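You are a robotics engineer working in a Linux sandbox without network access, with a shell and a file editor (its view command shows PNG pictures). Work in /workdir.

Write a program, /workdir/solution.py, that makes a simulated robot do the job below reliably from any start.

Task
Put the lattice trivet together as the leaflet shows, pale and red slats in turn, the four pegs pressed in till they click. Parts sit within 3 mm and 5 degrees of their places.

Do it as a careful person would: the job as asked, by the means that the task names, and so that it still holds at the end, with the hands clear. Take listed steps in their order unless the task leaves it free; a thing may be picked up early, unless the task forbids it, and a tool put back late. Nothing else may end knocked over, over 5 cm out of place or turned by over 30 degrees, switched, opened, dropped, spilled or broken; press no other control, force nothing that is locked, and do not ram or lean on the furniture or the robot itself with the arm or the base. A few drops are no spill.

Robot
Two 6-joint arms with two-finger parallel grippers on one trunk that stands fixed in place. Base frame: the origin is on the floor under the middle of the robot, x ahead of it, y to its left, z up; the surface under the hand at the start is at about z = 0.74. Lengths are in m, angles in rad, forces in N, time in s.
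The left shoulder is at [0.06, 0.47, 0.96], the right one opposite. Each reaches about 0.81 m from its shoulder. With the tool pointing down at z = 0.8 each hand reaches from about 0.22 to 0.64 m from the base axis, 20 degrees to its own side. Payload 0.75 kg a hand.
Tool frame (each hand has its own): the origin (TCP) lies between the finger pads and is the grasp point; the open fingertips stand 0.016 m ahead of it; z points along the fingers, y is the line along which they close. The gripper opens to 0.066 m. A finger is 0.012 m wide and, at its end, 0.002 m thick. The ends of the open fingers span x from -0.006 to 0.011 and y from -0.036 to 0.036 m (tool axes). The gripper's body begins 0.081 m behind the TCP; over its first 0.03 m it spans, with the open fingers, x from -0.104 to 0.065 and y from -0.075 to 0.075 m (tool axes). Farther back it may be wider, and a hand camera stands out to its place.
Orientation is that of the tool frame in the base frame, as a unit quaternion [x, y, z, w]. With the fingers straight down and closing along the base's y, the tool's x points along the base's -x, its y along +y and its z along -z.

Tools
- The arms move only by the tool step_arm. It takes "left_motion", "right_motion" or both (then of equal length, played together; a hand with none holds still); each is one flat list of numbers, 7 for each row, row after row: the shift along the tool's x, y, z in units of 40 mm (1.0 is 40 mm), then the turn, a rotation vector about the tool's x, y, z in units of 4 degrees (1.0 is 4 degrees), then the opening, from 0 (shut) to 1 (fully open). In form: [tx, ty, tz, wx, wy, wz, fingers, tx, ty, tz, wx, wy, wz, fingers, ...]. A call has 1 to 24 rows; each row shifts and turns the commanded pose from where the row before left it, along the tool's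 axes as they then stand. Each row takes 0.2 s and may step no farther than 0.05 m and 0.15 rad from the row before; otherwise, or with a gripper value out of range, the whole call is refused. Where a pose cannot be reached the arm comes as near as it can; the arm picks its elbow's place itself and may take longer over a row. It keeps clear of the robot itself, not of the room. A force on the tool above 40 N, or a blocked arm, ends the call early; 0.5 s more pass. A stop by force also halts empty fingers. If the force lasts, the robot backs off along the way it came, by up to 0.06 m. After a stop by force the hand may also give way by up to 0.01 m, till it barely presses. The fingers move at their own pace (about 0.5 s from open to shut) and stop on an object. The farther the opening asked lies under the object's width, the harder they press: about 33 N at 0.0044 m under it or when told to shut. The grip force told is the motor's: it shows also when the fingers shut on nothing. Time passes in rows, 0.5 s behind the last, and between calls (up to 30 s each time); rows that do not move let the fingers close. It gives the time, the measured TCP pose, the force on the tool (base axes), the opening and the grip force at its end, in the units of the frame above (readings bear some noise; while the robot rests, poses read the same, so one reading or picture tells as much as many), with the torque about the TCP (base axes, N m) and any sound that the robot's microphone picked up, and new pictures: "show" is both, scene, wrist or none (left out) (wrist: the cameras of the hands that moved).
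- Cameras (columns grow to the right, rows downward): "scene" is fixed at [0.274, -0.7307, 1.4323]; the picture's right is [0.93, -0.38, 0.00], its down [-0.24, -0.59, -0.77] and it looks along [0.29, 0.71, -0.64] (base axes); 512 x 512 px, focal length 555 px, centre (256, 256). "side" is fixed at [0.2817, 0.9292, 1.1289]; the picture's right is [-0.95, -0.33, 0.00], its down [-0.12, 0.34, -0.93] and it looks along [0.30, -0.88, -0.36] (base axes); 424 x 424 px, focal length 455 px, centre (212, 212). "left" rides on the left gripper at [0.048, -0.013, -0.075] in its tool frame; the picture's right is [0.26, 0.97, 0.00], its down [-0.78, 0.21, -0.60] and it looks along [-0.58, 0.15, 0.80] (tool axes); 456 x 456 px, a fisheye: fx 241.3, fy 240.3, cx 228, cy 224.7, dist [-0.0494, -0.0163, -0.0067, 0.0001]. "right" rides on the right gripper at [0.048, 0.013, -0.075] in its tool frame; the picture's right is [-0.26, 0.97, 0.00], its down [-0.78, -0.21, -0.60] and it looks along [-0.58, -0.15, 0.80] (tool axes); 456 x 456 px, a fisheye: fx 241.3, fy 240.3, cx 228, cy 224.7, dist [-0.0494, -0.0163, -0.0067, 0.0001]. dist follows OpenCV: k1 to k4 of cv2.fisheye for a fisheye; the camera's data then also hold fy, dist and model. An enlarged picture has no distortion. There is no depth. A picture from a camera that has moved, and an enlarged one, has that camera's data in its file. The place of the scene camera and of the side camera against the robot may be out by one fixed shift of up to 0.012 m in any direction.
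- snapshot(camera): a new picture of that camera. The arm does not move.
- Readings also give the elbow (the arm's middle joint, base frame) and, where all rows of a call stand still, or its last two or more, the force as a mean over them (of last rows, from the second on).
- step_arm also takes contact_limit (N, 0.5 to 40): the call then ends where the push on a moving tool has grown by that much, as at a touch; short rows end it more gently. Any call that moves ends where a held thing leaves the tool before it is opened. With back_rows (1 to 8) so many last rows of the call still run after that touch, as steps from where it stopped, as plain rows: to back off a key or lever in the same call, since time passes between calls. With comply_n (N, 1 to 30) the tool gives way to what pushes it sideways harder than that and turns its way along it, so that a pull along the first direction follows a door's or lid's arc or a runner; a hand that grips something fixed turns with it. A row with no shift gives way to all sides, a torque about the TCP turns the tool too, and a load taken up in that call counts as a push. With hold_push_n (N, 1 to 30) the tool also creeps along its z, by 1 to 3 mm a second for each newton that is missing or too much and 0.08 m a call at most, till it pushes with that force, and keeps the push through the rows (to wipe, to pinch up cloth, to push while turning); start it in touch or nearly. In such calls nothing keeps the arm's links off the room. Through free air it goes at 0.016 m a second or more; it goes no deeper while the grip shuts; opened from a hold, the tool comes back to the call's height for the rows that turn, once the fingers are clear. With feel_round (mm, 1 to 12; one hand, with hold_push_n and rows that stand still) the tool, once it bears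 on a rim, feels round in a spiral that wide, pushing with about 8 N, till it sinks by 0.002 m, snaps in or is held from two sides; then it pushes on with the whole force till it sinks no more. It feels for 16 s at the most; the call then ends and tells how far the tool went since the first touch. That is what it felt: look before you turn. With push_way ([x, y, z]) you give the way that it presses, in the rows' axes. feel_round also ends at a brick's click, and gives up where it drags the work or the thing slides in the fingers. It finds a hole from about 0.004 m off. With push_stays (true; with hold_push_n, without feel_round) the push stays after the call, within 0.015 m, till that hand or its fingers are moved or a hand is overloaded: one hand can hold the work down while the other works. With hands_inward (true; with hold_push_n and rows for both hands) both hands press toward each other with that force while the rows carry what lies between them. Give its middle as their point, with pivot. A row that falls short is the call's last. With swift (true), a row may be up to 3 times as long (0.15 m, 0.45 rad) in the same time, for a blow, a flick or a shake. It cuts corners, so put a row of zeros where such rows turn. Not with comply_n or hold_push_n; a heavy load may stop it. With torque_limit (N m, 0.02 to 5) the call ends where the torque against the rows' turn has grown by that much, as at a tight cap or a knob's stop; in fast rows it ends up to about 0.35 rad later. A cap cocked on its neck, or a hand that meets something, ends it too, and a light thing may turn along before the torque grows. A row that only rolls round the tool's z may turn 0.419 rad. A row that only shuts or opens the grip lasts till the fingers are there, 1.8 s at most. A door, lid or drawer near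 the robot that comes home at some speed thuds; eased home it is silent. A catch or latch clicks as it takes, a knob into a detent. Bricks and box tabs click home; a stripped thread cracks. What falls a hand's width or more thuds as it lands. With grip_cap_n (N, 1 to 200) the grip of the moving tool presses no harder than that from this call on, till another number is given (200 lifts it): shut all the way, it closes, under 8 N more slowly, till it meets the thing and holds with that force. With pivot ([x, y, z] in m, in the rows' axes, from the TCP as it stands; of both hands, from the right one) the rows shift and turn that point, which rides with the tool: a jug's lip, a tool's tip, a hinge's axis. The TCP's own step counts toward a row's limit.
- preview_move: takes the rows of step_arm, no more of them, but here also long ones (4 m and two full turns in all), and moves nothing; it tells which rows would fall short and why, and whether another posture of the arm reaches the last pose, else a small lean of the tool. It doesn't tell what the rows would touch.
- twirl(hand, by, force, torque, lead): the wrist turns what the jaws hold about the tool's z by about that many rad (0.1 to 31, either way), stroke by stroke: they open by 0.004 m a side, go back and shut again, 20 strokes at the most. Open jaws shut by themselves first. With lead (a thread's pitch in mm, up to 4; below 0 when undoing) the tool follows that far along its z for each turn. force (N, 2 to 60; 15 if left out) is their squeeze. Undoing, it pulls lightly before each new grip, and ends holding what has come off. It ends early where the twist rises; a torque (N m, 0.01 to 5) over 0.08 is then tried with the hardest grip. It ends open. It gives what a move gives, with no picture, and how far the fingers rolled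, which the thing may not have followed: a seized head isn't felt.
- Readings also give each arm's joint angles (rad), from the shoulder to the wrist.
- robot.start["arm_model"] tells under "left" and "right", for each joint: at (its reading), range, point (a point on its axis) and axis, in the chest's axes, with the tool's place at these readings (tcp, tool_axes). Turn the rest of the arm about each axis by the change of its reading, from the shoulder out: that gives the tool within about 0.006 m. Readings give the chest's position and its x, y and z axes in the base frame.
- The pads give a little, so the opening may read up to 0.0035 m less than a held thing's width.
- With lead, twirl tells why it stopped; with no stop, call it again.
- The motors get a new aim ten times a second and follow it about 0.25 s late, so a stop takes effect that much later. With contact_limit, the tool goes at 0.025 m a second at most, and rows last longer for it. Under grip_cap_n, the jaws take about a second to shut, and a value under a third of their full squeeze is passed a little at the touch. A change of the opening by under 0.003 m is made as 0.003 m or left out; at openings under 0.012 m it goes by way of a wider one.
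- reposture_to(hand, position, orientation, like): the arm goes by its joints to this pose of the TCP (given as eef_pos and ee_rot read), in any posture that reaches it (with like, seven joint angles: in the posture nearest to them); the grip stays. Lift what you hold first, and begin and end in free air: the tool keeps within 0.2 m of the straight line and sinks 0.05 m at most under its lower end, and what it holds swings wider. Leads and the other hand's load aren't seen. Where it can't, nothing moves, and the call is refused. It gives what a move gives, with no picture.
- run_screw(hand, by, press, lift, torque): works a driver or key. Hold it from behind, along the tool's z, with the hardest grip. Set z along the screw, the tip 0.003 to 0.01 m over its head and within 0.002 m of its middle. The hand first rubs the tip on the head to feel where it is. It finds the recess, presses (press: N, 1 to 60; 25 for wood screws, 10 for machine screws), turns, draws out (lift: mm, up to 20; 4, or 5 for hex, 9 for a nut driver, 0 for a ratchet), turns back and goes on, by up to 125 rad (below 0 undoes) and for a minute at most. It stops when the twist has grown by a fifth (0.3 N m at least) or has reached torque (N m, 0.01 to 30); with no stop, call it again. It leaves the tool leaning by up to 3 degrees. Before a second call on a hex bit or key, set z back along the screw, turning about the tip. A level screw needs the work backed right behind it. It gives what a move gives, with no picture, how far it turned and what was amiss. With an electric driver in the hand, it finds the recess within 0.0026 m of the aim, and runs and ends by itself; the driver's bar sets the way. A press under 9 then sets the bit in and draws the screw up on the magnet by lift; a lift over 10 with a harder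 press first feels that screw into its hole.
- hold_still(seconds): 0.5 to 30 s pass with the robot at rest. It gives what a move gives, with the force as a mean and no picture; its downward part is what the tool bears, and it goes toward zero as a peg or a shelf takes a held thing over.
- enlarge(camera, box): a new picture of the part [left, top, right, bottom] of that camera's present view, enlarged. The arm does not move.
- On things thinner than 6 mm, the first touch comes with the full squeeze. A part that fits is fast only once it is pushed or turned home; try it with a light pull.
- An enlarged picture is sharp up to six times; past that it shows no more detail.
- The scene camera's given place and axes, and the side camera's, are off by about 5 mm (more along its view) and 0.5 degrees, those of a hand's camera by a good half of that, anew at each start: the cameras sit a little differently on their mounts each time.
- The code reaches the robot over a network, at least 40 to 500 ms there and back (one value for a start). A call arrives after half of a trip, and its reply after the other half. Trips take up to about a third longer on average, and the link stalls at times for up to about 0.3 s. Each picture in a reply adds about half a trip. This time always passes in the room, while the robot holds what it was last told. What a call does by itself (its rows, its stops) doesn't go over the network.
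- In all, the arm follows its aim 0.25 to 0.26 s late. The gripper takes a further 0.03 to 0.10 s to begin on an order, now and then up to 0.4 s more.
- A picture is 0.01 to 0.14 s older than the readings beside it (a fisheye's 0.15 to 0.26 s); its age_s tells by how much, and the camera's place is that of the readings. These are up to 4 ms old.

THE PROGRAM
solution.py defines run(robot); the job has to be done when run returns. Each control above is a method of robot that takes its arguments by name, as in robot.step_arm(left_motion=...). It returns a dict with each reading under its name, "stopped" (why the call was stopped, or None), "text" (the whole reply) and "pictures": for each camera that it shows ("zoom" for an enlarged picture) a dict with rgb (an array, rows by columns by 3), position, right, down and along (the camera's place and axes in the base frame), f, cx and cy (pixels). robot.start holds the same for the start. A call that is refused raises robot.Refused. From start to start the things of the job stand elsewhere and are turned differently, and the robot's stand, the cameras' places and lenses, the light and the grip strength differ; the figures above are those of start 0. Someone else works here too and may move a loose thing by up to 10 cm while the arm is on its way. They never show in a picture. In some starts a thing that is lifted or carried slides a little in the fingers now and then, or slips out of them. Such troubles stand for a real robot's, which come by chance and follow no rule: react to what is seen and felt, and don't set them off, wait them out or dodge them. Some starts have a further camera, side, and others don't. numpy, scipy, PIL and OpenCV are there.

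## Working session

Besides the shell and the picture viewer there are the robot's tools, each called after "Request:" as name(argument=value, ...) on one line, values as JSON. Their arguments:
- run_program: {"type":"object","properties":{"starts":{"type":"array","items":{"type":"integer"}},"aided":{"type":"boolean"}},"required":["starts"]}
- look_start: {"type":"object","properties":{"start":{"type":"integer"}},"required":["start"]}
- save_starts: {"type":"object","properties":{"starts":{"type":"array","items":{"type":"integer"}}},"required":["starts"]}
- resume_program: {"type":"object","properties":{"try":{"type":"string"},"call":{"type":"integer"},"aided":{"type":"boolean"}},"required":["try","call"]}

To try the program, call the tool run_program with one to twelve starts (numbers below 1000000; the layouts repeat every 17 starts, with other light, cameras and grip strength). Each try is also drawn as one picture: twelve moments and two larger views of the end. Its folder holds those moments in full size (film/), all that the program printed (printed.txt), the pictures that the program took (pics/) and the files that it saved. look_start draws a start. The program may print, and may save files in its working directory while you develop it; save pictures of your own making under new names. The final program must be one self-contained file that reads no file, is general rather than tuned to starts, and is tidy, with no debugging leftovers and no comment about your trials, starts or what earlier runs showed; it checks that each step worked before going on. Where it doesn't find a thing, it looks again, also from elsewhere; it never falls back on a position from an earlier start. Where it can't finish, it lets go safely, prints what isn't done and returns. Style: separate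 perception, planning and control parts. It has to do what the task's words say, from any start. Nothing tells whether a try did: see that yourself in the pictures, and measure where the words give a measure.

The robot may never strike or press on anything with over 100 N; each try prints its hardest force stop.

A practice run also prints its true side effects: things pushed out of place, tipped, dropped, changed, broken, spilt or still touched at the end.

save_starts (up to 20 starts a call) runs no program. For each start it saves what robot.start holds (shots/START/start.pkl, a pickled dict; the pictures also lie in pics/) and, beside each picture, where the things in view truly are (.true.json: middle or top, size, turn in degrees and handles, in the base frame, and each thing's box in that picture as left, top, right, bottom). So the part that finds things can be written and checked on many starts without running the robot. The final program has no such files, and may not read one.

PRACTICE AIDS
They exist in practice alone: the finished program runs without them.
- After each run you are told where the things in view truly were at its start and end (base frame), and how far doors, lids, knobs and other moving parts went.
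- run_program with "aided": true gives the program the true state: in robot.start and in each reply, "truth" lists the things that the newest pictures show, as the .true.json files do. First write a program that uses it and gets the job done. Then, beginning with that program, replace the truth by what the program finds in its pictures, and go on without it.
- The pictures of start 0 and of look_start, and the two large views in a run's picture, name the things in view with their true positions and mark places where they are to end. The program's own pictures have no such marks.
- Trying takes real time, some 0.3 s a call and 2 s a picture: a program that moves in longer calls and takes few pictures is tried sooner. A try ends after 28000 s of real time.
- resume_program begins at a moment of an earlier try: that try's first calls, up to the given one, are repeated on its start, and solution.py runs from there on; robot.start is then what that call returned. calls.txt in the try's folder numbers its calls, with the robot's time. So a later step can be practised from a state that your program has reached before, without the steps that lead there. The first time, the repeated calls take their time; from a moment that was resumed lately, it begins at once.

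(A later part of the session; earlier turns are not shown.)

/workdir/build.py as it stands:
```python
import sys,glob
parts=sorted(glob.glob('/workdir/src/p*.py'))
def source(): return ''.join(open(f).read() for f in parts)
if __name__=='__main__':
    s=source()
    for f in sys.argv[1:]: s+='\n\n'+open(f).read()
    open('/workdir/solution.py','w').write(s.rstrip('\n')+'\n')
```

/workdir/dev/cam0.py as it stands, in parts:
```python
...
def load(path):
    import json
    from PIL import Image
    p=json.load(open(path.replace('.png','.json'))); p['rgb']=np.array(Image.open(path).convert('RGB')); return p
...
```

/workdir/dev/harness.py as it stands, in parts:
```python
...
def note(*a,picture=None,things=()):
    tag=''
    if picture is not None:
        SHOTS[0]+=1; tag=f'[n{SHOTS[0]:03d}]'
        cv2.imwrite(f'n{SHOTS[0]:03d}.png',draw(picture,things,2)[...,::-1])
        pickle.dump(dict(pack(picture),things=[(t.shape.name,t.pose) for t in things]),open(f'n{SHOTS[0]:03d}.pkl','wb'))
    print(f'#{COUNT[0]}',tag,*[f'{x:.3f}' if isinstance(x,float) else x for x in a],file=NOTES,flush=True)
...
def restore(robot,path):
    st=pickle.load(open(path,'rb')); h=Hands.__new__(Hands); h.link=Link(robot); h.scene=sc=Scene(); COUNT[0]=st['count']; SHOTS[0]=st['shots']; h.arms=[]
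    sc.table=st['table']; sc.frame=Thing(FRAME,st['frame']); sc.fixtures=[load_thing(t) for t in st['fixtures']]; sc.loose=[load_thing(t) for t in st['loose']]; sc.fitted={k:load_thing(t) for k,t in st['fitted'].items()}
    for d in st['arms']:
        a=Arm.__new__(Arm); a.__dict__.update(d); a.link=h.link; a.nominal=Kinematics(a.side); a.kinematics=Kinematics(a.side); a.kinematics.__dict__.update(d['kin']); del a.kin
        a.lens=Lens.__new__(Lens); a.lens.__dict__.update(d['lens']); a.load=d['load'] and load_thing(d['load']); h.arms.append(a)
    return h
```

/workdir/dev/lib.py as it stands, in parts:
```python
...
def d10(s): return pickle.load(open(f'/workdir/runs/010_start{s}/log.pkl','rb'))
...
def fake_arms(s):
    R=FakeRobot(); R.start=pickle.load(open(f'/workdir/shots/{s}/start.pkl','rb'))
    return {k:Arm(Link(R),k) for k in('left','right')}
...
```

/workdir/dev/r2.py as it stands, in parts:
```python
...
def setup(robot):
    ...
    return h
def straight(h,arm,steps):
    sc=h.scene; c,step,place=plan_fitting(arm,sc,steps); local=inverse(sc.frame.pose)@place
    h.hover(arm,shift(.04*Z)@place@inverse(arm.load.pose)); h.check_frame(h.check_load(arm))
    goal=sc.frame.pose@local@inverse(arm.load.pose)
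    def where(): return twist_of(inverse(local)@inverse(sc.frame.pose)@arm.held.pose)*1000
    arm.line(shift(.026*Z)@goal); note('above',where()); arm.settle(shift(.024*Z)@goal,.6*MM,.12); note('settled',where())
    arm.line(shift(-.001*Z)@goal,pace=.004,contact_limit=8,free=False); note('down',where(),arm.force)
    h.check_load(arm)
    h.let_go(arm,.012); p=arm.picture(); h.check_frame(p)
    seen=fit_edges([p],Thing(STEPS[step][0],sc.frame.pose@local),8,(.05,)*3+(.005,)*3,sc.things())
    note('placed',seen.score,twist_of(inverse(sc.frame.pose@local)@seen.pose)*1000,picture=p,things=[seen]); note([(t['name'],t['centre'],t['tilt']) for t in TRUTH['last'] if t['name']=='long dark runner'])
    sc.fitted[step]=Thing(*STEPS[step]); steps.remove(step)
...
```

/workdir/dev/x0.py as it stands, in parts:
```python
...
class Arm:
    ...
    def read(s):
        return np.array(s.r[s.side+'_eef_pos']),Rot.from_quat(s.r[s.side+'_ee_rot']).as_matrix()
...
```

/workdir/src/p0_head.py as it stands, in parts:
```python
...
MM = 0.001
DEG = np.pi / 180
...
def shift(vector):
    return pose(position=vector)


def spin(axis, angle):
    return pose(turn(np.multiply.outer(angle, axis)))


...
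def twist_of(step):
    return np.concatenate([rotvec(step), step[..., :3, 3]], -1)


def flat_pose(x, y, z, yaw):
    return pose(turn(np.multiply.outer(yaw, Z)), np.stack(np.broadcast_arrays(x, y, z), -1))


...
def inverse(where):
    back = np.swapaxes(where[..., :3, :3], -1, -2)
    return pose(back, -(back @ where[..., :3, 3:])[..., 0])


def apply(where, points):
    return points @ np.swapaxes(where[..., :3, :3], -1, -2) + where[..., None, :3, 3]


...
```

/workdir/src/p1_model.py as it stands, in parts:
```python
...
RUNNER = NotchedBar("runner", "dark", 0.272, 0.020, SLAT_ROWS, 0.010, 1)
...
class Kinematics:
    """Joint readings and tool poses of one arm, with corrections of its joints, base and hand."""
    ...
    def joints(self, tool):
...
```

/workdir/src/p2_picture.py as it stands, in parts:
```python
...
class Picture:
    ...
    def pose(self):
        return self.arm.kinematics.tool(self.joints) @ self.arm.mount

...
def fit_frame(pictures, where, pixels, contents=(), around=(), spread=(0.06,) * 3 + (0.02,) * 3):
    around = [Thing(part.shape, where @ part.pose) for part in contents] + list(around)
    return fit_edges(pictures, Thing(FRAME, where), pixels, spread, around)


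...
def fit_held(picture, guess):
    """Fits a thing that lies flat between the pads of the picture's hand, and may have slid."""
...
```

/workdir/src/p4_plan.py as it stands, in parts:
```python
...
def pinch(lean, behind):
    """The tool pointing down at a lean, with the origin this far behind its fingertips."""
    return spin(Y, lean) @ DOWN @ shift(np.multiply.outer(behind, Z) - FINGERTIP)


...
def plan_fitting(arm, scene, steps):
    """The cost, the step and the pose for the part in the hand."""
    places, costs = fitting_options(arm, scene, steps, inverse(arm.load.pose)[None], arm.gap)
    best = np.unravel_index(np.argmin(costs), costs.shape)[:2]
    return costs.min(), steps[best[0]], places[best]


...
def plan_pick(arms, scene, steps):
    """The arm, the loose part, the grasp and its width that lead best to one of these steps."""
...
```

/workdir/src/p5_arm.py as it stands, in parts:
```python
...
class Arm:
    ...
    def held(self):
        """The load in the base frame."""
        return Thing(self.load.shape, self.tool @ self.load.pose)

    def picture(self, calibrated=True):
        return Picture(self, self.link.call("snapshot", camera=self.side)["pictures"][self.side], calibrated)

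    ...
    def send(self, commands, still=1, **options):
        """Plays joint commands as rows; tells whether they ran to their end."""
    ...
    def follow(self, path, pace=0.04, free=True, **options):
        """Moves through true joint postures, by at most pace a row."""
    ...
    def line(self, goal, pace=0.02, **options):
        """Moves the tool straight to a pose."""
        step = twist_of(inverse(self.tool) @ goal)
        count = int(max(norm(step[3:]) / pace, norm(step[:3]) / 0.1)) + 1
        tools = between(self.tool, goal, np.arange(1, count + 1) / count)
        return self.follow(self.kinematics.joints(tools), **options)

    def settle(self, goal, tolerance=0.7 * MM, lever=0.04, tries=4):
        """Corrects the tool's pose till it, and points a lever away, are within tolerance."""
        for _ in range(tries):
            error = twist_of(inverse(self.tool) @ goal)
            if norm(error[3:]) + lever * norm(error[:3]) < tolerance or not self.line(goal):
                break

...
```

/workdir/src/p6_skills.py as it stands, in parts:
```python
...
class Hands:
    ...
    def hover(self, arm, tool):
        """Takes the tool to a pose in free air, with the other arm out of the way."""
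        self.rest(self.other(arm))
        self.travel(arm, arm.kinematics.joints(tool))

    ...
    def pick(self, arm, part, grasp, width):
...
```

View /workdir/pics/m.png

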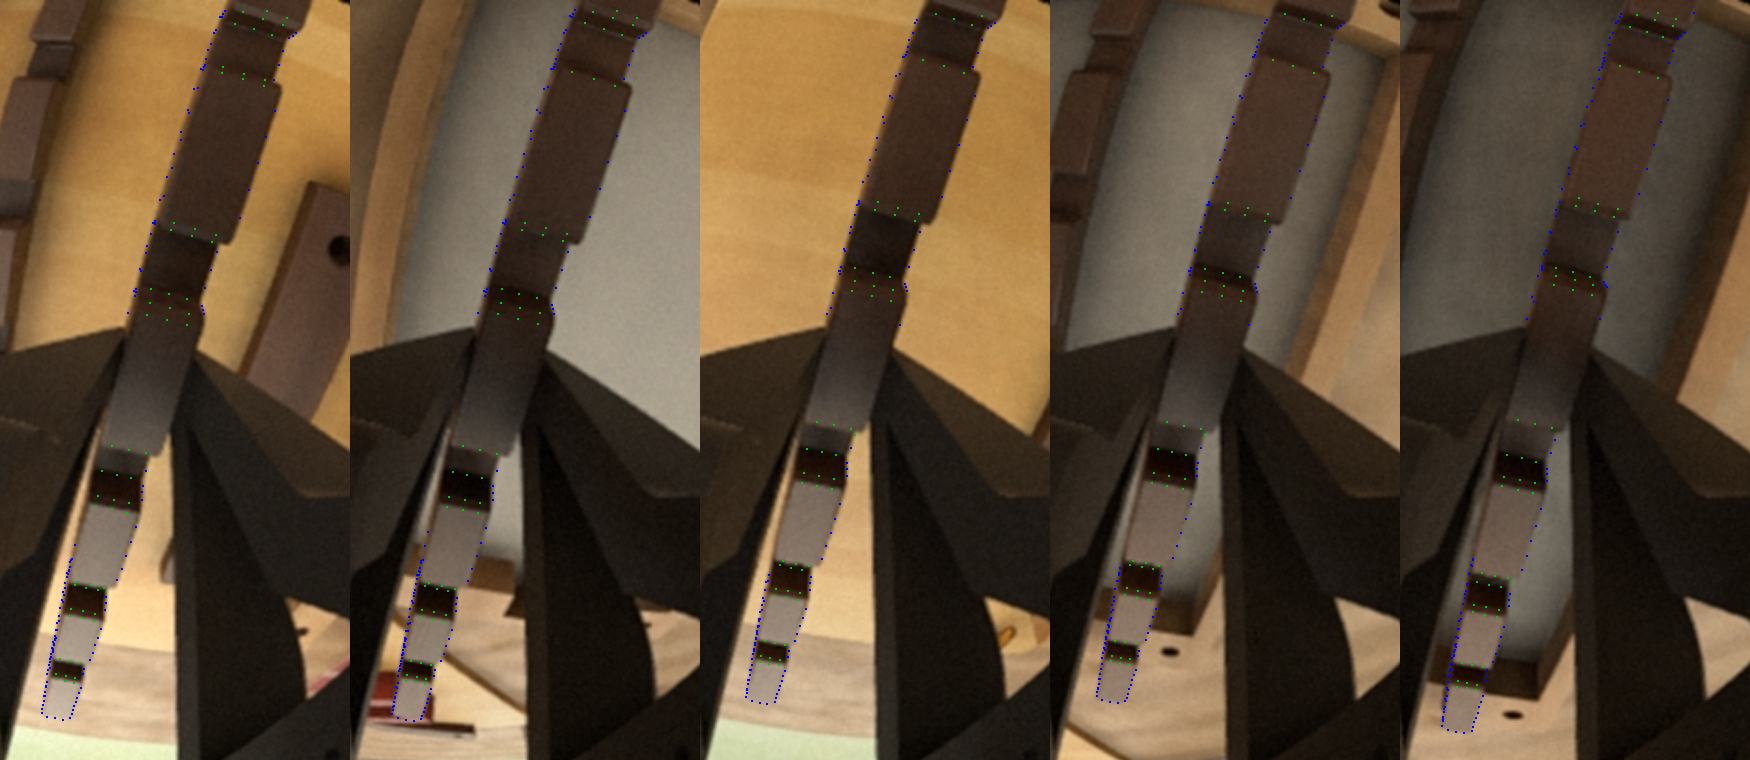

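```bash
cd /workdir; python3 - <<'E'
s=open('dev/r2.py').read()
open('dev/setup.py','w').write(s[:s.index("def straight(")])
E
cat > dev/r3.py <<'E'
WAYS={'straight':[(0,0,24,0),(0,0,15,0)],
 'wiggle':[(0,0,24,0),(0,0,18.5,0),(1.5,1.5,18,0),(1.5,-1.5,17.5,0),(-1.5,-1.5,17,0),(-1.5,1.5,16.5,0),(0,0,15,0)],
 'roll':[(0,2.5,25,8),(0,2.5,18,8),(2,1,17,8),(-2,-1,16,8),(1.5,-1.5,15,6),(0,-.5,13,0)]}
def run(robot):
    h=restore(robot,'/workdir/runs/012_start1/cp_72.pkl'); steps=[1]; sc=h.scene; rng=np.random.default_rng(1)
    arm,part,grasp,width=plan_pick(h.arms,h.scene,steps); h.pick(arm,part,grasp,width)
    c,step,place=plan_fitting(arm,sc,steps); local=inverse(sc.frame.pose)@place; shape=RUNNER
    for trial in range(10):
        err=flat_pose(*rng.uniform(-1.3,1.3,2)*MM,0,rng.uniform(-.006,.006))
        for name,W in WAYS.items():
            goal=shift(.04*Z)@sc.frame.pose@local@inverse(arm.load.pose)
            if trial==0 and name=='straight': h.hover(arm,goal)
            else: arm.line(shift(.03*Z)@arm.tool); arm.line(goal)
            p=arm.picture(); arm.load.pose=inverse(arm.tool)@fit_held(p,arm.held).pose
            sc.frame.pose=fit_frame([p],sc.frame.pose,6,(),[arm.held],(0.004, 0.004, 0.05, 0.01, 0.01, 0.002)).pose
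            seat=sc.frame.pose@local
            def tool(w): return seat@err@shift(np.array(w[:3])*MM-.01*Z)@spin(X,w[3]*DEG)@shift(.01*Z)@inverse(arm.load.pose)
            arm.line(shift(.003*Z)@tool(W[0])); arm.settle(tool(W[0]),.8*MM,.12,2); e0=twist_of(inverse(tool(W[0])@arm.load.pose)@arm.held.pose)*1000
            arm.follow(arm.kinematics.joints(np.array([tool(w) for w in W[1:]])),pace=.003,free=False); f1=arm.force
            z1=(inverse(seat)@arm.held.pose)[2,3]*1000
            arm.line(tool((0,0,0,0)),pace=.004,contact_limit=10,free=False)
            p=arm.picture(); f=fit_held(p,arm.held); ends=apply(inverse(seat)@f.pose,np.array([[-.136,0,0],[.136,0,0]]))[:,2]*1000
            f2=fit_frame([p],sc.frame.pose,6,(),[f],(0.004, 0.004, 0.05, 0.01, 0.01, 0.002))
            note(name,'err',twist_of(err)[2:5]*1000,'e0',e0[1:],'z1',np.round(z1,1),f1,'ends',ends,'OK' if ends.max()<6 else 'FAIL','frame',twist_of(inverse(sc.frame.pose)@f2.pose)[2:5]*1000)
            arm.load.pose=inverse(arm.tool)@f.pose
E
python3 build.py dev/harness.py dev/truth.py dev/setup.py dev/r3.py
```

```text
(no output)
```

Request:
resume_program(try="012_start1", call=72)

```text
start 1: the program ran to its end; ended at 669 s after 313 calls; force stops 2, the hardest at 43 N; side effects: triv runner2 is still touched; picture: runs/013_start1/film.png
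truly, at the start (base frame, m): trivet frame middle [0.539, -0.002, 0.752], turned 15.0 degrees; long dark runner middle [0.535, 0.201, 0.76], turned 0.0 degrees; long dark runner middle [0.535, 0.245, 0.76], turned 0.0 degrees; long dark runner middle [0.535, 0.289, 0.76], turned 0.0 degrees; pale slat middle [0.4, -0.278, 0.763], turned -95.0 degrees; red slat middle [0.537, -0.29, 0.763], turned -95.0 degrees; pale slat middle [0.446, -0.282, 0.763], turned -95.0 degrees; red slat middle [0.583, -0.295, 0.763], turned -95.0 degrees; pale slat middle [0.486, -0.351, 0.763], turned -80.0 degrees; end bar middle [0.55, 0.339, 0.756], turned -90.0 degrees; end bar middle [0.655, -0.323, 0.756], turned -30.0 degrees; brass peg middle [0.414, 0.38, 0.757], turned -107.0 degrees; brass peg middle [0.52, 0.395, 0.77], turned 90.0 degrees; brass peg middle [0.555, 0.448, 0.747], turned 121.0 degrees; brass peg middle [0.697, 0.379, 0.757], turned -141.0 degrees; slat board middle [0.534, -0.29, 0.745], turned -95.0 degrees
truly, at the end (base frame, m): trivet frame middle [0.369, 0.023, 0.752], turned -45.0 degrees; long dark runner middle [0.535, 0.201, 0.76], turned 0.0 degrees; long dark runner middle [0.535, 0.245, 0.76], turned 0.0 degrees; long dark runner middle [0.369, 0.023, 0.77], turned -45.0 degrees; pale slat middle [0.4, -0.278, 0.763], turned -95.0 degrees; red slat middle [0.537, -0.29, 0.763], turned -95.0 degrees; pale slat middle [0.446, -0.282, 0.763], turned -95.0 degrees; red slat middle [0.583, -0.295, 0.763], turned -95.0 degrees; pale slat middle [0.486, -0.351, 0.763], turned -80.0 degrees; end bar middle [0.55, 0.339, 0.756], turned -90.0 degrees; end bar middle [0.655, -0.323, 0.756], turned -30.0 degrees; brass peg middle [0.414, 0.38, 0.757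], turned -107.0 degrees; brass peg middle [0.52, 0.395, 0.77], turned 90.0 degrees; brass peg middle [0.555, 0.448, 0.747], turned 121.0 degrees; brass peg middle [0.697, 0.379, 0.757], turned -141.0 degrees; runner board middle [0.55, 0.297, 0.759], turned -90.0 degrees
```

```bash
cd /workdir; cat runs/013*/notes.txt | grep -v reply
```

```text
#76 [n003] pick runner 0.896 0.725 [  7.    6.7 -12.4   3.9  -1.9   0.6]
#84  close_on [-0.3 -5.5  5.5 -1.1  0.4 -3.9] None
#85  gap 0.011
#87 [n004] load 0.846 0.544 [11.6 -4.5  3.9 -1.6 -0.  -4.7] 0.011
#95  straight err [-4.3  0.   1.2] e0 [ 2.1 -0.9 -0.5 -0.4 -0.1] z1 14.700 [0.6 0.2 2.7] ends [-0.4  0.8] OK frame [ 0.7 -0.  -0.2]
#105  wiggle err [-4.3  0.   1.2] e0 [ 7.2 -1.  -1.1  1.  -1.6] z1 14.100 [-5.8  8.4  1.6] ends [4.1 0.9] OK frame [ 0.4 -0.2  0.1]
#115  roll err [-4.3  0.   1.2] e0 [ 0.9 -0.2 -0.8 -0.4 -0.9] z1 14.800 [  7.4 -11.7  -3.6] ends [2.3 0.9] OK frame [ 0.1 -1.2 -0. ]
#124  straight err [-0.9  1.2 -0.5] e0 [-9.7 -7.8  0.7 -0.5  1.7] z1 14.100 [-9.9 12.3  2.8] ends [-0. 21.] FAIL frame [ 2.5 -0.  -0.6]
#134  wiggle err [-0.9  1.2 -0.5] e0 [ 8.4  5.5 -1.4  1.3 -3. ] z1 20.600 [-3.5  6.8  4.7] ends [20.1 20.5] FAIL frame [3.4 0.9 0.3]
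#144  roll err [-0.9  1.2 -0.5] e0 [ 2.5 -0.4 -0.3  0.2 -1.5] z1 22.800 [  7.6 -11.   -3.1] ends [-0.9 21.8] FAIL frame [3.9 0.3 0. ]
#153  straight err [ 0.6  0.9 -0.2] e0 [ 5.3  2.  -0.5  0.9 -1.7] z1 17.800 [ 2.5 -2.6  2.9] ends [ 0. 21.] FAIL frame [1.5 0.  0.1]
#163  wiggle err [ 0.6  0.9 -0.2] e0 [-6.   3.4  1.8 -0.5  4.5] z1 14.900 [-6.4 10.   2. ] ends [ 0.1 20.3] FAIL frame [ 1.7 -0.3 -0. ]
#173  roll err [ 0.6  0.9 -0.2] e0 [ 4.4  0.2  0.6  0.3 -0.7] z1 14.500 [ 10.8 -14.8  -3.2] ends [ 5.5 29.8] FAIL frame [ 1.1  0.3 -0.1]
#182  straight err [ 0.5 -1.2  0.7] e0 [-10.9   2.   -3.3   0.9  -0.5] z1 20.900 [  9.  -11.3   6. ] ends [24.3 27.3] FAIL frame [ 2.   0.6 -0.1]
#192  wiggle err [ 0.5 -1.2  0.7] e0 [ 24.7  -2.9 -11.   -0.3 -11.1] z1 11.700 [-6.3 11.5  4.4] ends [23.   1.9] FAIL frame [2.1 1.  0. ]
#203  roll err [ 0.5 -1.2  0.7] e0 [-0.9  1.3  0.1  0.7 -0.7] z1 12.300 [ 12.9 -15.1  -4.2] ends [ 7.6 28.9] FAIL frame [ 3.1 -0.4  0. ]
#212  straight err [-2.4 -0.4  0.7] e0 [-32.8  14.6  -0.8  -0.1   8.1] z1 21.300 [ 8.1 -8.5  3. ] ends [20.1 17.9] FAIL frame [-0.3  0.4 -0. ]
#222  wiggle err [-2.4 -0.4  0.7] e0 [-63.5  -1.7   7.9  -6.   18. ] z1 31.900 [-9.4 13.2  0. ] ends [21.6 20.8] FAIL frame [ 1.4 -0.   0.2]
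#234  roll err [-2.4 -0.4  0.7] e0 [-25.7   7.    5.9   0.7   7.7] z1 10.400 [  8.  -12.9  -4.7] ends [11.7  5.7] FAIL frame [-2.9 -1.6  0.6]
#244  straight err [-1.2 -0.1 -1. ] e0 [ 7.8  1.1 -0.7  1.5 -4.7] z1 10.300 [-0.4  3.7 38.1] ends [20.2  0.4] FAIL frame [-0.4  0.2  0.1]
#255  wiggle err [-1.2 -0.1 -1. ] e0 [-7.4 -3.9  1.8 -0.3  1.8] z1 7.600 [-9.3 16.9 15.4] ends [-0.2 20.1] FAIL frame [ 1.5 -2.1 -0.9]
#266  roll err [-1.2 -0.1 -1. ] e0 [-7.6  6.5  1.1  2.1 -1.6] z1 14.600 [  8.6 -11.3  -4. ] ends [-0.   1.2] OK frame [ 1.1 -1.4 -0.4]
#275  straight err [ 3.  -0.8 -0.6] e0 [11.8 -4.  -4.   1.1  2.3] z1 9.500 [-8.8 13.2 14.9] ends [ 0.3 22.8] FAIL frame [-2.7 -2.5 -0.2]
#286  wiggle err [ 3.  -0.8 -0.6] e0 [ 21.6  -0.1   0.2   0.8 -16.7] z1 8.200 [-10.9  15.8  15. ] ends [-0.  19.4] FAIL frame [-0.7 -0.6 -0.2]
#297  roll err [ 3.  -0.8 -0.6] e0 [16.9  0.7 -5.   0.4 -5.1] z1 11.600 [ 5.6 -8.2 -3.7] ends [ 0.5 19.9] FAIL frame [ 4.2 -4.1  1.2]
#306  straight err [ 5.8 -0.6 -0. ] e0 [11.7  0.1 -0.6  0.8 -4.5] z1 19.900 [ 4.3 -3.7 -0.9] ends [19.6 20.5] FAIL frame [-1.5 -0.2 -0.1]
#317  wiggle err [ 5.8 -0.6 -0. ] e0 [ 0.2 -1.9  1.9 -1.3  1.3] z1 9.300 [-6.   7.4  3.3] ends [-0.  1.] OK frame [-0.1 -1.6 -0.2]
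#327  roll err [ 5.8 -0.6 -0. ] e0 [ 7.3  1.3 -2.8 -1.1 -4.4] z1 12.800 [  8.9 -12.4  -3.5] ends [ 0.7 18.9] FAIL frame [ 1.8 -0.2 -0.1]
#336  straight err [0.5 1.2 0.6] e0 [-4.7 -3.1  1.5 -1.3  4.7] z1 13.900 [ 2.  -2.3  2.9] ends [ 0.2 20.1] FAIL frame [ 1.2  0.  -0. ]
#346  wiggle err [0.5 1.2 0.6] e0 [ 5.1  1.  -1.3 -0.2 -1. ] z1 14.400 [-8.6 12.5  1. ] ends [-0.3 20.9] FAIL frame [-1.3 -0.2 -0.1]
#356  roll err [0.5 1.2 0.6] e0 [28.5 -8.  -7.5  0.2 -5.1] z1 19.800 [ 4.5 -9.  26. ] ends [20.8 19.5] FAIL frame [ 0.6 -0.3  0. ]
#365  straight err [ 5.6 -0.6 -0.9] e0 [-5.7  1.8  0.8 -0.7  0.9] z1 15.300 [-10.6  12.3  10. ] ends [22.7  0.4] FAIL frame [-0.9  0.1  0.2]
#375  wiggle err [ 5.6 -0.6 -0.9] e0 [11.9  4.2 -2.4  0.4 -2.8] z1 14.600 [-8.6 13.1  2.2] ends [19.8  0.5] FAIL frame [ 1.2  0.2 -0.1]
#385  roll err [ 5.6 -0.6 -0.9] e0 [-0.9  4.5  0.3  0.9 -1. ] z1 12.000 [  8.9 -11.3  -4.6] ends [ 3.9 25.7] FAIL frame [ 2.8  0.1 -0.1]
```

```bash
cd /workdir; cat > dev/r3.py <<'E'
WAYS={
 'C':[(3,0,24,0),(3,0,18.5,0),(3,2,17,0),(3,-2,15.5,0),(3,0,14,0),(-3,0,13.5,0),(-3,2,12,0),(-3,-2,10.5,0),(-1,0,9,0)],
 'D':[(3,2,25,6),(3,2,18,6),(3,-1.5,15,6),(3,2,14,6),(-3,2,13.5,6),(-3,-1.5,11,5),(-1,0,9,0)]}
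def run(robot):
    h=restore(robot,'/workdir/runs/012_start1/cp_72.pkl'); steps=[1]; sc=h.scene; rng=np.random.default_rng(1)
    arm,part,grasp,width=plan_pick(h.arms,h.scene,steps); h.pick(arm,part,grasp,width)
    c,step,place=plan_fitting(arm,sc,steps); local=inverse(sc.frame.pose)@place; shape=RUNNER; first=arm.load.pose
    for trial in range(10):
        err=flat_pose(*rng.uniform(-1,1,2)*MM,0,rng.uniform(-.005,.005)); e=1-2*(trial%2)
        for name,W in WAYS.items():
            goal=shift(.04*Z)@sc.frame.pose@local@inverse(first)
            if trial==0 and name=='C': h.hover(arm,goal)
            else: arm.line(shift(.03*Z)@arm.tool); arm.line(goal)
            p=arm.picture(); arm.load.pose=inverse(arm.tool)@fit_held(p,arm.held).pose; drift=twist_of(inverse(first)@arm.load.pose)*1000
            sc.frame.pose=fit_frame([p],sc.frame.pose,6,(),[arm.held],(0.004, 0.004, 0.05, 0.01, 0.01, 0.002)).pose
            seat=sc.frame.pose@local
            def tool(w,e): return seat@err@shift(np.array(w[:3])*[e,1,1]*MM-.01*Z)@spin(X,w[3]*DEG)@shift(.01*Z)@inverse(arm.load.pose)
            arm.line(shift(.003*Z)@tool(W[0],e)); arm.settle(tool(W[0],e),1.2*MM,.12,2); e0=twist_of(inverse(tool(W[0],e)@arm.load.pose)@arm.held.pose)*1000
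            V=W[1:]; ee=e; out=[]
            for k in range(3):
                arm.follow(arm.kinematics.joints(np.array([tool(w,ee) for w in V])),pace=.003,free=False)
                x1=(inverse(seat)@arm.held.pose)[:3,3]*1000
                arm.line(tool((0,0,0,0),ee),pace=.004,contact_limit=10,free=False)
                p=arm.picture(); f=fit_held(p,arm.held); ends=apply(inverse(seat)@f.pose,np.array([[-.136,0,0],[.136,0,0]]))[:,2]*1000
                out+=[x1,'ends',ends,'OK' if ends.max()<7 else 'FAIL']
                if ends.max()<7: break
                ee=1 if ends[0]<ends[1] else -1; V=[(-5,0,12,0),(-5,3,11,0),(-5,-3,9,0),(-2,0,8,0)] if ends.min()<10 else WAYS['C'][1:]
            f2=fit_frame([p],sc.frame.pose,6,(),[f],(0.004, 0.004, 0.05, 0.01, 0.01, 0.002))
            note(name,e,'drift',drift[[1,3,5]],'e0',e0[2:],*out,'frame',twist_of(inverse(sc.frame.pose)@f2.pose)[2:5]*1000)
E
python3 build.py dev/harness.py dev/truth.py dev/setup.py dev/r3.py
```

```text
(no output)
```

Request:
resume_program(try="012_start1", call=72)

```text
start 1: the program ran to its end; ended at 728 s after 295 calls; force stops 0; side effects: triv runner2 is still touched; picture: runs/014_start1/film.png
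truly, at the start (base frame, m): trivet frame middle [0.539, -0.002, 0.752], turned 15.0 degrees; long dark runner middle [0.535, 0.201, 0.76], turned 0.0 degrees; long dark runner middle [0.535, 0.245, 0.76], turned 0.0 degrees; long dark runner middle [0.535, 0.289, 0.76], turned 0.0 degrees; pale slat middle [0.4, -0.278, 0.763], turned -95.0 degrees; red slat middle [0.537, -0.29, 0.763], turned -95.0 degrees; pale slat middle [0.446, -0.282, 0.763], turned -95.0 degrees; red slat middle [0.583, -0.295, 0.763], turned -95.0 degrees; pale slat middle [0.486, -0.351, 0.763], turned -80.0 degrees; end bar middle [0.55, 0.339, 0.756], turned -90.0 degrees; end bar middle [0.655, -0.323, 0.756], turned -30.0 degrees; brass peg middle [0.414, 0.38, 0.757], turned -107.0 degrees; brass peg middle [0.52, 0.395, 0.77], turned 90.0 degrees; brass peg middle [0.555, 0.448, 0.747], turned 121.0 degrees; brass peg middle [0.697, 0.379, 0.757], turned -141.0 degrees; slat board middle [0.534, -0.29, 0.745], turned -95.0 degrees
truly, at the end (base frame, m): trivet frame middle [0.368, 0.03, 0.752], turned -44.0 degrees; long dark runner middle [0.535, 0.201, 0.76], turned 0.0 degrees; long dark runner middle [0.535, 0.245, 0.76], turned 0.0 degrees; long dark runner middle [0.367, 0.03, 0.758], turned -44.0 degrees; pale slat middle [0.4, -0.278, 0.763], turned -95.0 degrees; red slat middle [0.537, -0.29, 0.763], turned -95.0 degrees; pale slat middle [0.446, -0.282, 0.763], turned -95.0 degrees; red slat middle [0.583, -0.295, 0.763], turned -95.0 degrees; pale slat middle [0.486, -0.351, 0.763], turned -80.0 degrees; end bar middle [0.55, 0.339, 0.756], turned -90.0 degrees; end bar middle [0.655, -0.323, 0.756], turned -30.0 degrees; brass peg middle [0.414, 0.38, 0.757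], turned -107.0 degrees; brass peg middle [0.52, 0.395, 0.77], turned 90.0 degrees; brass peg middle [0.555, 0.448, 0.747], turned 121.0 degrees; brass peg middle [0.697, 0.379, 0.757], turned -141.0 degrees; runner board middle [0.55, 0.297, 0.759], turned -90.0 degrees
```

```bash
cd /workdir; cat runs/014*/notes.txt | grep -v reply
```

```text
#76 [n003] pick runner 0.885 0.703 [  6.    5.7 -12.5   4.   -2.    0.5]
#81  close_on [ 2.9  1.6 -4.5  0.7 -0.8 -0.1] None
#82  gap 0.011
#84 [n004] load 0.856 0.558 [ 17.9 -12.3  -2.1   0.6  -0.1  -0.5] 0.011
#101  C 1 drift [ 1.2 -0.1  0.1] e0 [ 1.9 -0.6  0.4 -1.5] [-1.2  0.1  9.1] ends [-0.3  9.6] FAIL [ 3.2  0.5 21.9] ends [-0.7 21.1] FAIL [ 3.1  0.3 21.9] ends [-0.7 21. ] FAIL frame [ 1.8 -0.5  0. ]
#111  D 1 drift [-65.5  -0.1   1.7] e0 [-1.9 -0.   1.1 -0.7] [ 0.9  0.1 15.4] ends [0.9 0.9] OK frame [ 1.  -0.2 -0.2]
#129  C -1 drift [-57.7  -0.1   0.2] e0 [-2.2  0.1 -0.8 -0.9] [ 3.6  0.7 13.4] ends [1.5 7.2] FAIL [-1.1  0.4 10.2] ends [ 0.1 12.7] FAIL [-0.1 -0.3 12.8] ends [0.4 5.3] OK frame [-4.4 -1.   0.1]
#139  D -1 drift [-78.3  -0.4   0.7] e0 [ 3.9  1.1  1.3 -0.9] [1.6 0.1 9.7] ends [5.5 5.7] OK frame [-0.5  2.7 -0. ]
#156  C 1 drift [-77.1  -0.4   0.9] e0 [-6.4 -0.8  0.1 -0.3] [-0.5 -0.6  9.8] ends [-0.4 21. ] FAIL [ 0.  -0.3  8.7] ends [-0.4 21.3] FAIL [-0.5 -0.5  8.7] ends [-0.1 21.2] FAIL frame [-1.  -2.5 -0.1]
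#171  D 1 drift [-155.2   -0.6    2.9] e0 [-0.9  0.3  0.1  0.3] [-1.4  0.3  7.9] ends [4.3 9.6] FAIL [-3.9  0.5  9.2] ends [-0.  21.9] FAIL [-1.6 -0.2  9.9] ends [ 0.1 23.3] FAIL frame [ 2.2 -4.3  0.9]
#181  C -1 drift [-218.9   -0.9    4.6] e0 [-0.6 -2.5 -0.  -0.2] [ 0.8 -0.1  8.5] ends [0.7 1.6] OK frame [ 4.   0.8 -0.1]
#198  D -1 drift [-214.8   -0.8    4.5] e0 [-0.7  1.3  0.3 -0.5] [ 4.4  1.8 20.4] ends [20.5 20.6] FAIL [-2.4  0.1 10.3] ends [-0.4 15.4] FAIL [-4.1 -0.1  8.2] ends [-0.5 16. ] FAIL frame [ 3.7 -1.4  0.4]
#216  C 1 drift [-273.8   -1.4    6.4] e0 [3.5 0.5 0.8 1.6] [-2.  -0.2 10.9] ends [ 0.1 12.1] FAIL [-1.8 -0.1  9.2] ends [-0.2  8.7] FAIL [-2.8  0.1  8.8] ends [-0.3 11.2] FAIL frame [ 2.  -0.7  0.3]
#233  D 1 drift [-265.1   -1.7    6.8] e0 [-0.5 -0.4 -1.  -4. ] [-0.6 -0.5  9.3] ends [ 8.9 14. ] FAIL [-1.3  0.3  8.1] ends [-0.1 11.1] FAIL [-0.8  0.   6.3] ends [0.2 9.6] FAIL frame [ 2.3 -0.7  0.5]
#248  C -1 drift [-209.    -1.7    5.8] e0 [ 1.6  0.  -0.2 -0.4] [ 2.  -0.5  8.6] ends [ 4.2 19.1] FAIL [-2.3 -0.1  6.7] ends [3.1 9.8] FAIL [-3.7  0.   6.8] ends [ 2.3 12.1] FAIL frame [ 2.1 -0.9  0. ]
#259  D -1 drift [-257.5   -2.     7. ] e0 [-2.8  2.6  1.   5.7] [ 2.3 -0.2 10.9] ends [6.5 0.9] OK frame [ 2.3  2.6 -0.5]
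#276  C 1 drift [-178.8   -1.9    5.8] e0 [-3.1 -2.1 -0.3  2.2] [-1.6  0.3  9.5] ends [-0.3 15.8] FAIL [-1.3 -0.  10.4] ends [-0.6 21.5] FAIL [-3.8 -0.9 10.1] ends [ 0.1 21.3] FAIL frame [ 3.6 -3.7  0.2]
#291  D 1 drift [-239.1   -2.3    7.5] e0 [-3.   3.4 -0.9 -0.3] [-1.1 -0.1  9.7] ends [11.2  8.3] FAIL [0.5 0.3 7.6] ends [1.5 1.7] OK frame [ 1.   1.6 -0. ]
#301  C -1 drift [-256.2   -2.4    8. ] e0 [-1.4 -2.9 -0.9 -0.7] [0.3 0.1 8.5] ends [2.4 1.1] OK frame [ 4.3  1.2 -0.1]
#317  D -1 drift [-267.6   -2.5    8.5] e0 [8.3 0.8 0.8 2.2] [1.5 0.6 9. ] ends [ 0.1 20.5] FAIL [-0.5 -0.5 10.9] ends [ 0.3 22.3] FAIL [-0.6 -1.  10.5] ends [ 0.2 21.7] FAIL frame [ 1.4 -1.3  0.3]
#333  C 1 drift [-322.2   -2.9    9.9] e0 [-2.5  0.9  0.1 -0.4] [-0.2  0.2  9.8] ends [-0.1 16.6] FAIL [-1.5  0.8  8.5] ends [-0.  11.1] FAIL [-1.7  0.4  7.9] ends [0.1 6.9] OK frame [ 4.4 -1.1  0.1]
#343  D 1 drift [-338.2   -2.9    9.6] e0 [ 5.4  1.  -0.4  0.5] [-0.3 -0.4  8.6] ends [0.2 5.3] OK frame [ 0.2 -0.5 -0.2]
#357  C -1 drift [-324.7   -2.8    9.5] e0 [-1.2  2.  -1.2  0.6] [ 0.8 -1.4 13.8] ends [21.6  2.8] FAIL [ 4.1 -0.1  7.1] ends [6.  5.3] OK frame [ 1.9  5.4 -0.2]
#367  D -1 drift [-264.    -2.7    8.5] e0 [1.1 0.3 0.3 1.6] [-0.7 -0.2  7. ] ends [3.4 2.3] OK frame [ 4.5  0.5 -0.2]
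```

```bash
cd /workdir; cat > dev/r3.py <<'E'
def run(robot):
    h=restore(robot,'/workdir/runs/012_start1/cp_72.pkl'); sc=h.scene; rng=np.random.default_rng(1); arm=h.arms[0]
    base=sc.frame.pose@shift([-.02,0,.04])@pinch(-6*DEG,.006)@spin(Z,np.pi)
    if abs(arm.kinematics.joints(base)[5])>1.5: base=base@spin(Z,np.pi)
    h.hover(arm,base); L=[]
    for trial in range(14):
        goal=shift(rng.uniform(-.004,.004,3))@base@spin(Z,rng.uniform(-.01,.01)); q=arm.kinematics.joints(goal)
        for k in range(5):
            c0,j0=arm.command.copy(),arm.joints; arm.line(goal); L.append((c0,j0,arm.command.copy(),arm.joints,q))
            if trial<6: note(k,'want',(q-j0)*1000,'cmd',(arm.command-c0)*1000,'moved',(arm.joints-j0)*1000,'lead',(arm.command-arm.joints)*1000)
    j=arm.joints; robot.hold_still(seconds=3); arm.send([arm.command]); note('creep',(arm.joints-j)*1000)
    pickle.dump(L,open('L.pkl','wb'))
E
python3 build.py dev/harness.py dev/truth.py dev/setup.py dev/r3.py
```

```text
(no output)
```

Request:
resume_program(try="012_start1", call=72)

```text
start 1: the program ran to its end; ended at 240 s after 75 calls; force stops 0; side effects: none; picture: runs/015_start1/film.png
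truly, at the start (base frame, m): trivet frame middle [0.539, -0.002, 0.752], turned 15.0 degrees; long dark runner middle [0.535, 0.201, 0.76], turned 0.0 degrees; long dark runner middle [0.535, 0.245, 0.76], turned 0.0 degrees; long dark runner middle [0.535, 0.289, 0.76], turned 0.0 degrees; pale slat middle [0.4, -0.278, 0.763], turned -95.0 degrees; red slat middle [0.537, -0.29, 0.763], turned -95.0 degrees; pale slat middle [0.446, -0.282, 0.763], turned -95.0 degrees; red slat middle [0.583, -0.295, 0.763], turned -95.0 degrees; pale slat middle [0.486, -0.351, 0.763], turned -80.0 degrees; end bar middle [0.55, 0.339, 0.756], turned -90.0 degrees; end bar middle [0.655, -0.323, 0.756], turned -30.0 degrees; brass peg middle [0.414, 0.38, 0.757], turned -107.0 degrees; brass peg middle [0.52, 0.395, 0.77], turned 90.0 degrees; brass peg middle [0.555, 0.448, 0.747], turned 121.0 degrees; brass peg middle [0.697, 0.379, 0.757], turned -141.0 degrees; slat board middle [0.534, -0.29, 0.745], turned -95.0 degrees
truly, at the end (base frame, m): trivet frame middle [0.377, 0.014, 0.752], turned -44.0 degrees; long dark runner middle [0.535, 0.201, 0.76], turned 0.0 degrees; long dark runner middle [0.535, 0.245, 0.76], turned 0.0 degrees; long dark runner middle [0.535, 0.289, 0.76], turned 0.0 degrees; pale slat middle [0.4, -0.278, 0.763], turned -95.0 degrees; red slat middle [0.537, -0.29, 0.763], turned -95.0 degrees; pale slat middle [0.446, -0.282, 0.763], turned -95.0 degrees; red slat middle [0.583, -0.295, 0.763], turned -95.0 degrees; pale slat middle [0.486, -0.351, 0.763], turned -80.0 degrees; end bar middle [0.55, 0.339, 0.756], turned -90.0 degrees; end bar middle [0.655, -0.323, 0.756], turned -30.0 degrees; brass peg middle [0.414, 0.38, 0.757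], turned -107.0 degrees; brass peg middle [0.52, 0.395, 0.77], turned 90.0 degrees; brass peg middle [0.555, 0.448, 0.747], turned 121.0 degrees; brass peg middle [0.697, 0.379, 0.757], turned -141.0 degrees; runner board middle [0.55, 0.297, 0.759], turned -90.0 degrees
```

```bash
cd /workdir; cat runs/015*/notes.txt | grep -v reply | cut -d' ' -f3- | tr -s ' '
```

```text
0 want [ -5.4 -8.2 17.4 0.5 -11. -20.3] cmd [-11.5 -49.9 34.2 4.1 -11. -19.3] moved [ -6.8 -7.9 23. 8.3 -16.4 -21.6] lead [ -3.2 -51.7 -3.8 -1.5 4.8 -4.3]
1 want [ 1.3 -0.3 -5.6 -7.8 5.4 1.3] cmd [ 6.9 -0.3 -14.9 -7. 4.2 3.4] moved [ 0.6 -1.7 -0. -3.1 1.1 -2.4] lead [ 3.1 -50.3 -18.8 -5.4 7.9 1.6]
2 want [ 0.8 1.4 -5.6 -4.8 4.3 3.8] cmd [ 0.8 43.8 -5.6 -4.8 4.3 3.8] moved [ 2.5 3.5 -11.8 -6.6 7. 5.7] lead [ 1.4 -10. -12.6 -3.5 5.2 -0.3]
3 want [-1.7 -2.1 6.2 1.9 -2.7 -1.9] cmd [ -7.1 -43.2 18.3 8.6 -7.9 -6.7] moved [-1. 0.7 -1.5 2.5 4.2 -2.1] lead [ -4.8 -53.9 7.2 2.6 -6.9 -4.9]
4 want [-0.8 -2.8 7.7 -0.6 -6.9 0.1] cmd [-0.8 -2.8 7.7 -6.2 -6.9 0. ] moved [ 0. -1.3 6.3 -2.3 -8.4 -0.8] lead [ -5.5 -55.4 8.7 -1.2 -5.4 -4.1]
0 want [ 6.3 -1.5 -18.7 1.1 21.8 18.9] cmd [ 14. -1.5 -41.7 5.3 32.5 22.4] moved [ 7.4 -5.6 -18.6 2.7 21.9 14.7] lead [ 1. -51.3 -14.4 1.3 5.1 3.7]
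1 want [-1.1 4. -0.1 -1.6 -0.1 4.2] cmd [-6.9 46.6 0. -5.2 0. 4.2] moved [-5.2 4.7 -8.6 -0.7 6.8 4.2] lead [-0.8 -9.4 -5.7 -3.2 -1.6 3.7]
2 want [ 4. -0.6 8.5 -0.9 -6.9 0. ] cmd [ 6.5 -43.9 19.3 -0.9 -9.1 0. ] moved [ 3.3 -0.8 1.7 -2.1 0.1 2.3] lead [ 2.4 -52.5 11.8 -2. -10.8 1.4]
3 want [ 0.8 0.1 6.8 1.2 -7. -2.3] cmd [ 0.8 0. 6.8 5.5 -7. -8.7] moved [ 1. -2.6 15. 0.8 -15.2 -2.1] lead [ 2.1 -49.9 3.6 2.7 -2.6 -5.2]
4 want [-0.3 2.8 -8.2 0.3 8.2 -0.2] cmd [ 0. 43.7 -26.2 0.3 16. 0. ] moved [ 1.3 2.8 -14.9 1.2 13.8 -3.5] lead [ 0.8 -9.1 -7.6 1.8 -0.4 -1.7]
0 want [ -1.2 13.5 -17. -0.8 4.6 1. ] cmd [ -5.2 13.5 -17. -5. 4.6 4.8] moved [ -1.4 13.5 -13.9 -0.6 3.1 -1.1] lead [ -3. -9.1 -10.8 -2.6 1.1 4.3]
1 want [ 0.2 -0. -3.2 -0.2 1.5 2.1] cmd [ 0. 0. -3.2 0. 1.5 2.1] moved [-1.9 0.1 -2.5 0.7 -0.3 0.5] lead [ -1.2 -9.1 -11.4 -3.3 2.8 5.9]
2 want [ 2. -0.1 -0.7 -0.9 1.7 1.6] cmd [ 5.2 0. -0.7 -0.9 1.7 1.6] moved [ 1.4 0.2 -0.8 -0.4 0.5 7.9] lead [ 2.7 -9.3 -11.3 -3.9 4. -0.4]
3 want [ 0.6 -0.3 0.1 -0.5 1.2 -6.3] cmd [ 0.6 0. 0. -0.5 1.2 -11. ] moved [ 2.3 0.6 -1.2 -4.8 1.1 -6.3] lead [ 0.9 -9.9 -10.1 0.4 4.1 -5.1]
4 want [-1.7 -0.9 1.4 4.2 0.1 0. ] cmd [ -5.8 -43.9 17.6 6.1 0. 0. ] moved [-0.5 -2.1 4.7 3. 5.2 -1.8] lead [ -4.3 -51.7 2.7 3.5 -1.1 -3.3]
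0 want [ -5. -13.6 38.1 1.4 -31.9 0.1] cmd [ -5. -13.6 40.2 1.4 -35.8 0. ] moved [ -3.9 -15.9 44. 4.5 -37.4 -1.9] lead [ -5.4 -49.4 -1.1 0.4 0.5 -1.3]
1 want [-1.1 2.3 -5.9 -3. 5.5 2. ] cmd [ -1.1 42.7 -16.1 -5.1 8.5 5.7] moved [-0.5 1.2 -5.3 -7.3 5.6 9.3] lead [ -6. -7.8 -11.9 2.6 3.4 -5. ]
2 want [-0.6 1.1 -0.5 4.3 -0.1 -7.3] cmd [-0.6 1.1 -0.5 3.5 0. -7.4] moved [ 0.2 -0.6 0.8 -1.2 -1.9 0.8] lead [ -6.8 -6.1 -13.2 7.4 5.4 -13.2]
3 want [-0.8 1.7 -1.3 5.6 1.9 -8.1] cmd [-0.8 1.7 -1.3 5.6 1.9 -8.1] moved [ -2.5 8.1 -11.3 13. 13.1 -19.2] lead [ -5. -12.5 -3.2 -0.1 -5.9 -2.1]
4 want [ 1.7 -6.4 10. -7.5 -11.3 11.1] cmd [ 8.5 -44.8 15.6 -7.3 -8.2 12.6] moved [ 3.6 -4.1 8.1 -4.1 -9.2 11.7] lead [ -0.1 -53.2 4.4 -3.3 -4.9 -1.2]
0 want [ 4. 4.6 -8.2 -4. 1.3 9.3] cmd [ 4. 48.3 -21.2 -4. 6. 9.3] moved [ 5. 2.3 -1.4 -6.8 -2.2 10. ] lead [ -1.2 -7.3 -15.5 -0.5 3.3 -1.9]
1 want [-1.1 2.3 -6.9 2.8 3.6 -0.7] cmd [-5.3 2.3 -6.9 5.7 3.6 -4.6] moved [ 0.3 4.7 -12.4 -0. 7.7 -1.5] lead [-6.8 -9.7 -9.9 5.2 -0.8 -5.1]
2 want [-1.4 -2.4 5.5 2.8 -4.1 0.8] cmd [ -1.4 -44.8 18.7 2.8 -6.9 4.5] moved [-1.5 -5.6 10.8 3.8 -7.4 1.1] lead [ -6.7 -48.8 -2.1 4.2 -0.3 -1.6]
3 want [ 0.1 3.2 -5.3 -1. 3.3 -0.4] cmd [ 0. 42.9 -14. -6.2 4. -4.2] moved [-3. 0.2 -1.2 1.5 2.8 -3.7] lead [ -3.7 -6.1 -14.8 -3.5 0.9 -2.2]
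4 want [ 3.1 2.9 -4.1 -2.5 0.5 3.3] cmd [ 6.9 2.9 -4.1 -2.5 0.5 4.1] moved [ 3.8 2.7 -1.6 -8.7 -1.4 9.6] lead [ -0.6 -5.9 -17.3 2.7 2.8 -7.8]
0 want [ -7.4 8.9 -27.3 7.1 17.9 -28.2] cmd [-13.2 8.9 -27.3 8.2 17.9 -24.6] moved [ -9.4 16.2 -42.3 10.5 28.2 -26.4] lead [ -4.3 -13.2 -2.3 0.4 -7.5 -5.9]
1 want [ 2. -7.3 15.1 -3.4 -10.3 -1.7] cmd [ 6.1 -45.1 18.4 -3.9 -5.1 -1.7] moved [-0.3 -0.7 3.9 -2.9 -3.8 -3.5] lead [ 2.1 -57.6 12.2 -0.6 -8.8 -4.1]
2 want [ 2.2 -6.6 11.1 -0.5 -6.5 1.8] cmd [ 2.2 -6.6 11.1 -0.5 -6.5 2. ] moved [ 2.2 -9.1 14.4 2.6 -9. -0.9] lead [ 2.1 -55.1 8.9 -3.8 -6.2 -1.2]
3 want [ 0. 2.5 -3.2 -3.1 2.6 2.7] cmd [ 0. 48. -22.6 -3.1 6.7 2.7] moved [ 2.7 0.8 -1.4 -7.7 -2.4 6.1] lead [ -0.6 -7.8 -12.2 0.8 2.9 -4.6]
4 want [-2.6 1.7 -1.9 4.6 5. -3.4] cmd [-7.5 1.7 -1.9 6.2 5. -3.3] moved [-0.5 0.7 -1. 0.1 0.2 -1.3] lead [ -7.6 -6.8 -13.1 6.9 7.7 -6.7]
creep [-0.8 2.8 0.7 2. 2.7 -4.3]
```

```bash
cd /workdir/dev; cat > t6.py <<'E'
from lib import *
for s in (0,4):
  D=d10(s); arms=fake_arms(s)
  for side in arms:
    a=arms[side]; E=[]; P=[]
    for d in D['log']:
        a.link.reply=d['r']; q=np.delete(d['r'][side+'_joint angles'],2); E.append((a.joints-q)*1000); P.append(twist_of(inverse(a.nominal.tool(q))@a.read_tool)*1000)
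    m=[d['side']==side for d in D['log']]; E=np.array(E); P=np.array(P)
    print(side,E[m].mean(0),E[m].std(0),P[m].std(0),'idle',P[~np.array(m)][2:].std(0))
print(d['r']['left_ee_rot'],d['r']['left_eef_pos'],d['r']['left_joint angles'],d['pic']['position'],d['pic']['right'])
for d in D['log'][-6:]: print(d['side'],d['r']['left_joint angles'],d['r']['left_ee_rot'],d['r']['left_eef_pos'])
L=pickle.load(open('/workdir/runs/015_start1/L.pkl','rb')); k=Kinematics('left')
E=np.array([twist_of(inverse(k.tool(l[4]))@k.tool(l[3]))*1000 for l in L]).reshape(14,5,6); print(E.std(0))
E
python3 t6.py
```

```text
left [ 0.03  0.26 -0.14  0.33  0.48  0.84] [0.88 0.86 1.39 1.68 1.61 2.24] [0.92 1.24 1.09 0.32 0.24 0.33] idle [0.43 1.45 1.22 0.11 0.21 0.19]
right [-0.05 -0.07 -0.14  0.21  0.39  0.12] [0.54 0.67 1.25 1.84 1.56 1.63] [1.08 0.99 0.93 0.27 0.27 0.28] idle [0.46 0.98 0.81 0.25 0.13 0.23]
left [-0.15  0.54 -0.26 -0.52  0.48  1.5 ] [0.67 0.73 1.36 1.09 1.57 1.09] [0.85 1.31 1.02 0.34 0.28 0.28] idle [0.86 0.89 0.86 0.15 0.04 0.26]
right [-0.05  0.23 -0.14  0.69  0.16  0.22] [0.54 1.02 1.5  1.05 1.43 1.41] [0.84 1.04 0.93 0.19 0.35 0.34] idle [0.63 1.07 0.95 0.12 0.18 0.16]
[-0.127, 0.992, -0.003, 0.001] [0.3378, 0.5379, 1.0008] [-0.244, -0.218, 0.0, 2.009, 0.007, 1.351, 0.007] [ 0.69 -0.33  0.92] [-0.25 -0.97 -0.06]
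right [-0.244, -0.216, 0.0, 2.009, 0.007, 1.351, 0.007] [-0.127, 0.992, -0.003, 0.001] [0.338, 0.5379, 1.0005]
right [-0.244, -0.218, 0.0, 2.009, 0.007, 1.351, 0.007] [-0.127, 0.992, -0.003, 0.001] [0.338, 0.5379, 1.0006]
right [-0.244, -0.218, 0.0, 2.009, 0.007, 1.351, 0.007] [-0.127, 0.992, -0.003, 0.001] [0.338, 0.5379, 1.0007]
right [-0.244, -0.218, 0.0, 2.009, 0.007, 1.351, 0.007] [-0.127, 0.992, -0.003, 0.001] [0.3379, 0.5379, 1.0009]
right [-0.244, -0.218, 0.0, 2.009, 0.007, 1.351, 0.007] [-0.127, 0.992, -0.003, 0.001] [0.3379, 0.5379, 1.0009]
right [-0.244, -0.218, 0.0, 2.009, 0.007, 1.351, 0.007] [-0.127, 0.992, -0.003, 0.001] [0.3378, 0.5379, 1.0008]
[[3.18 2.34 4.25 0.92 0.51 0.9 ]
 [2.75 1.76 3.35 0.78 0.7  0.68]
 [2.02 3.14 3.55 0.76 0.65 0.59]
 [2.71 3.9  2.33 0.68 0.75 0.77]
 [3.19 3.1  4.1  0.95 1.1  1.02]]
```

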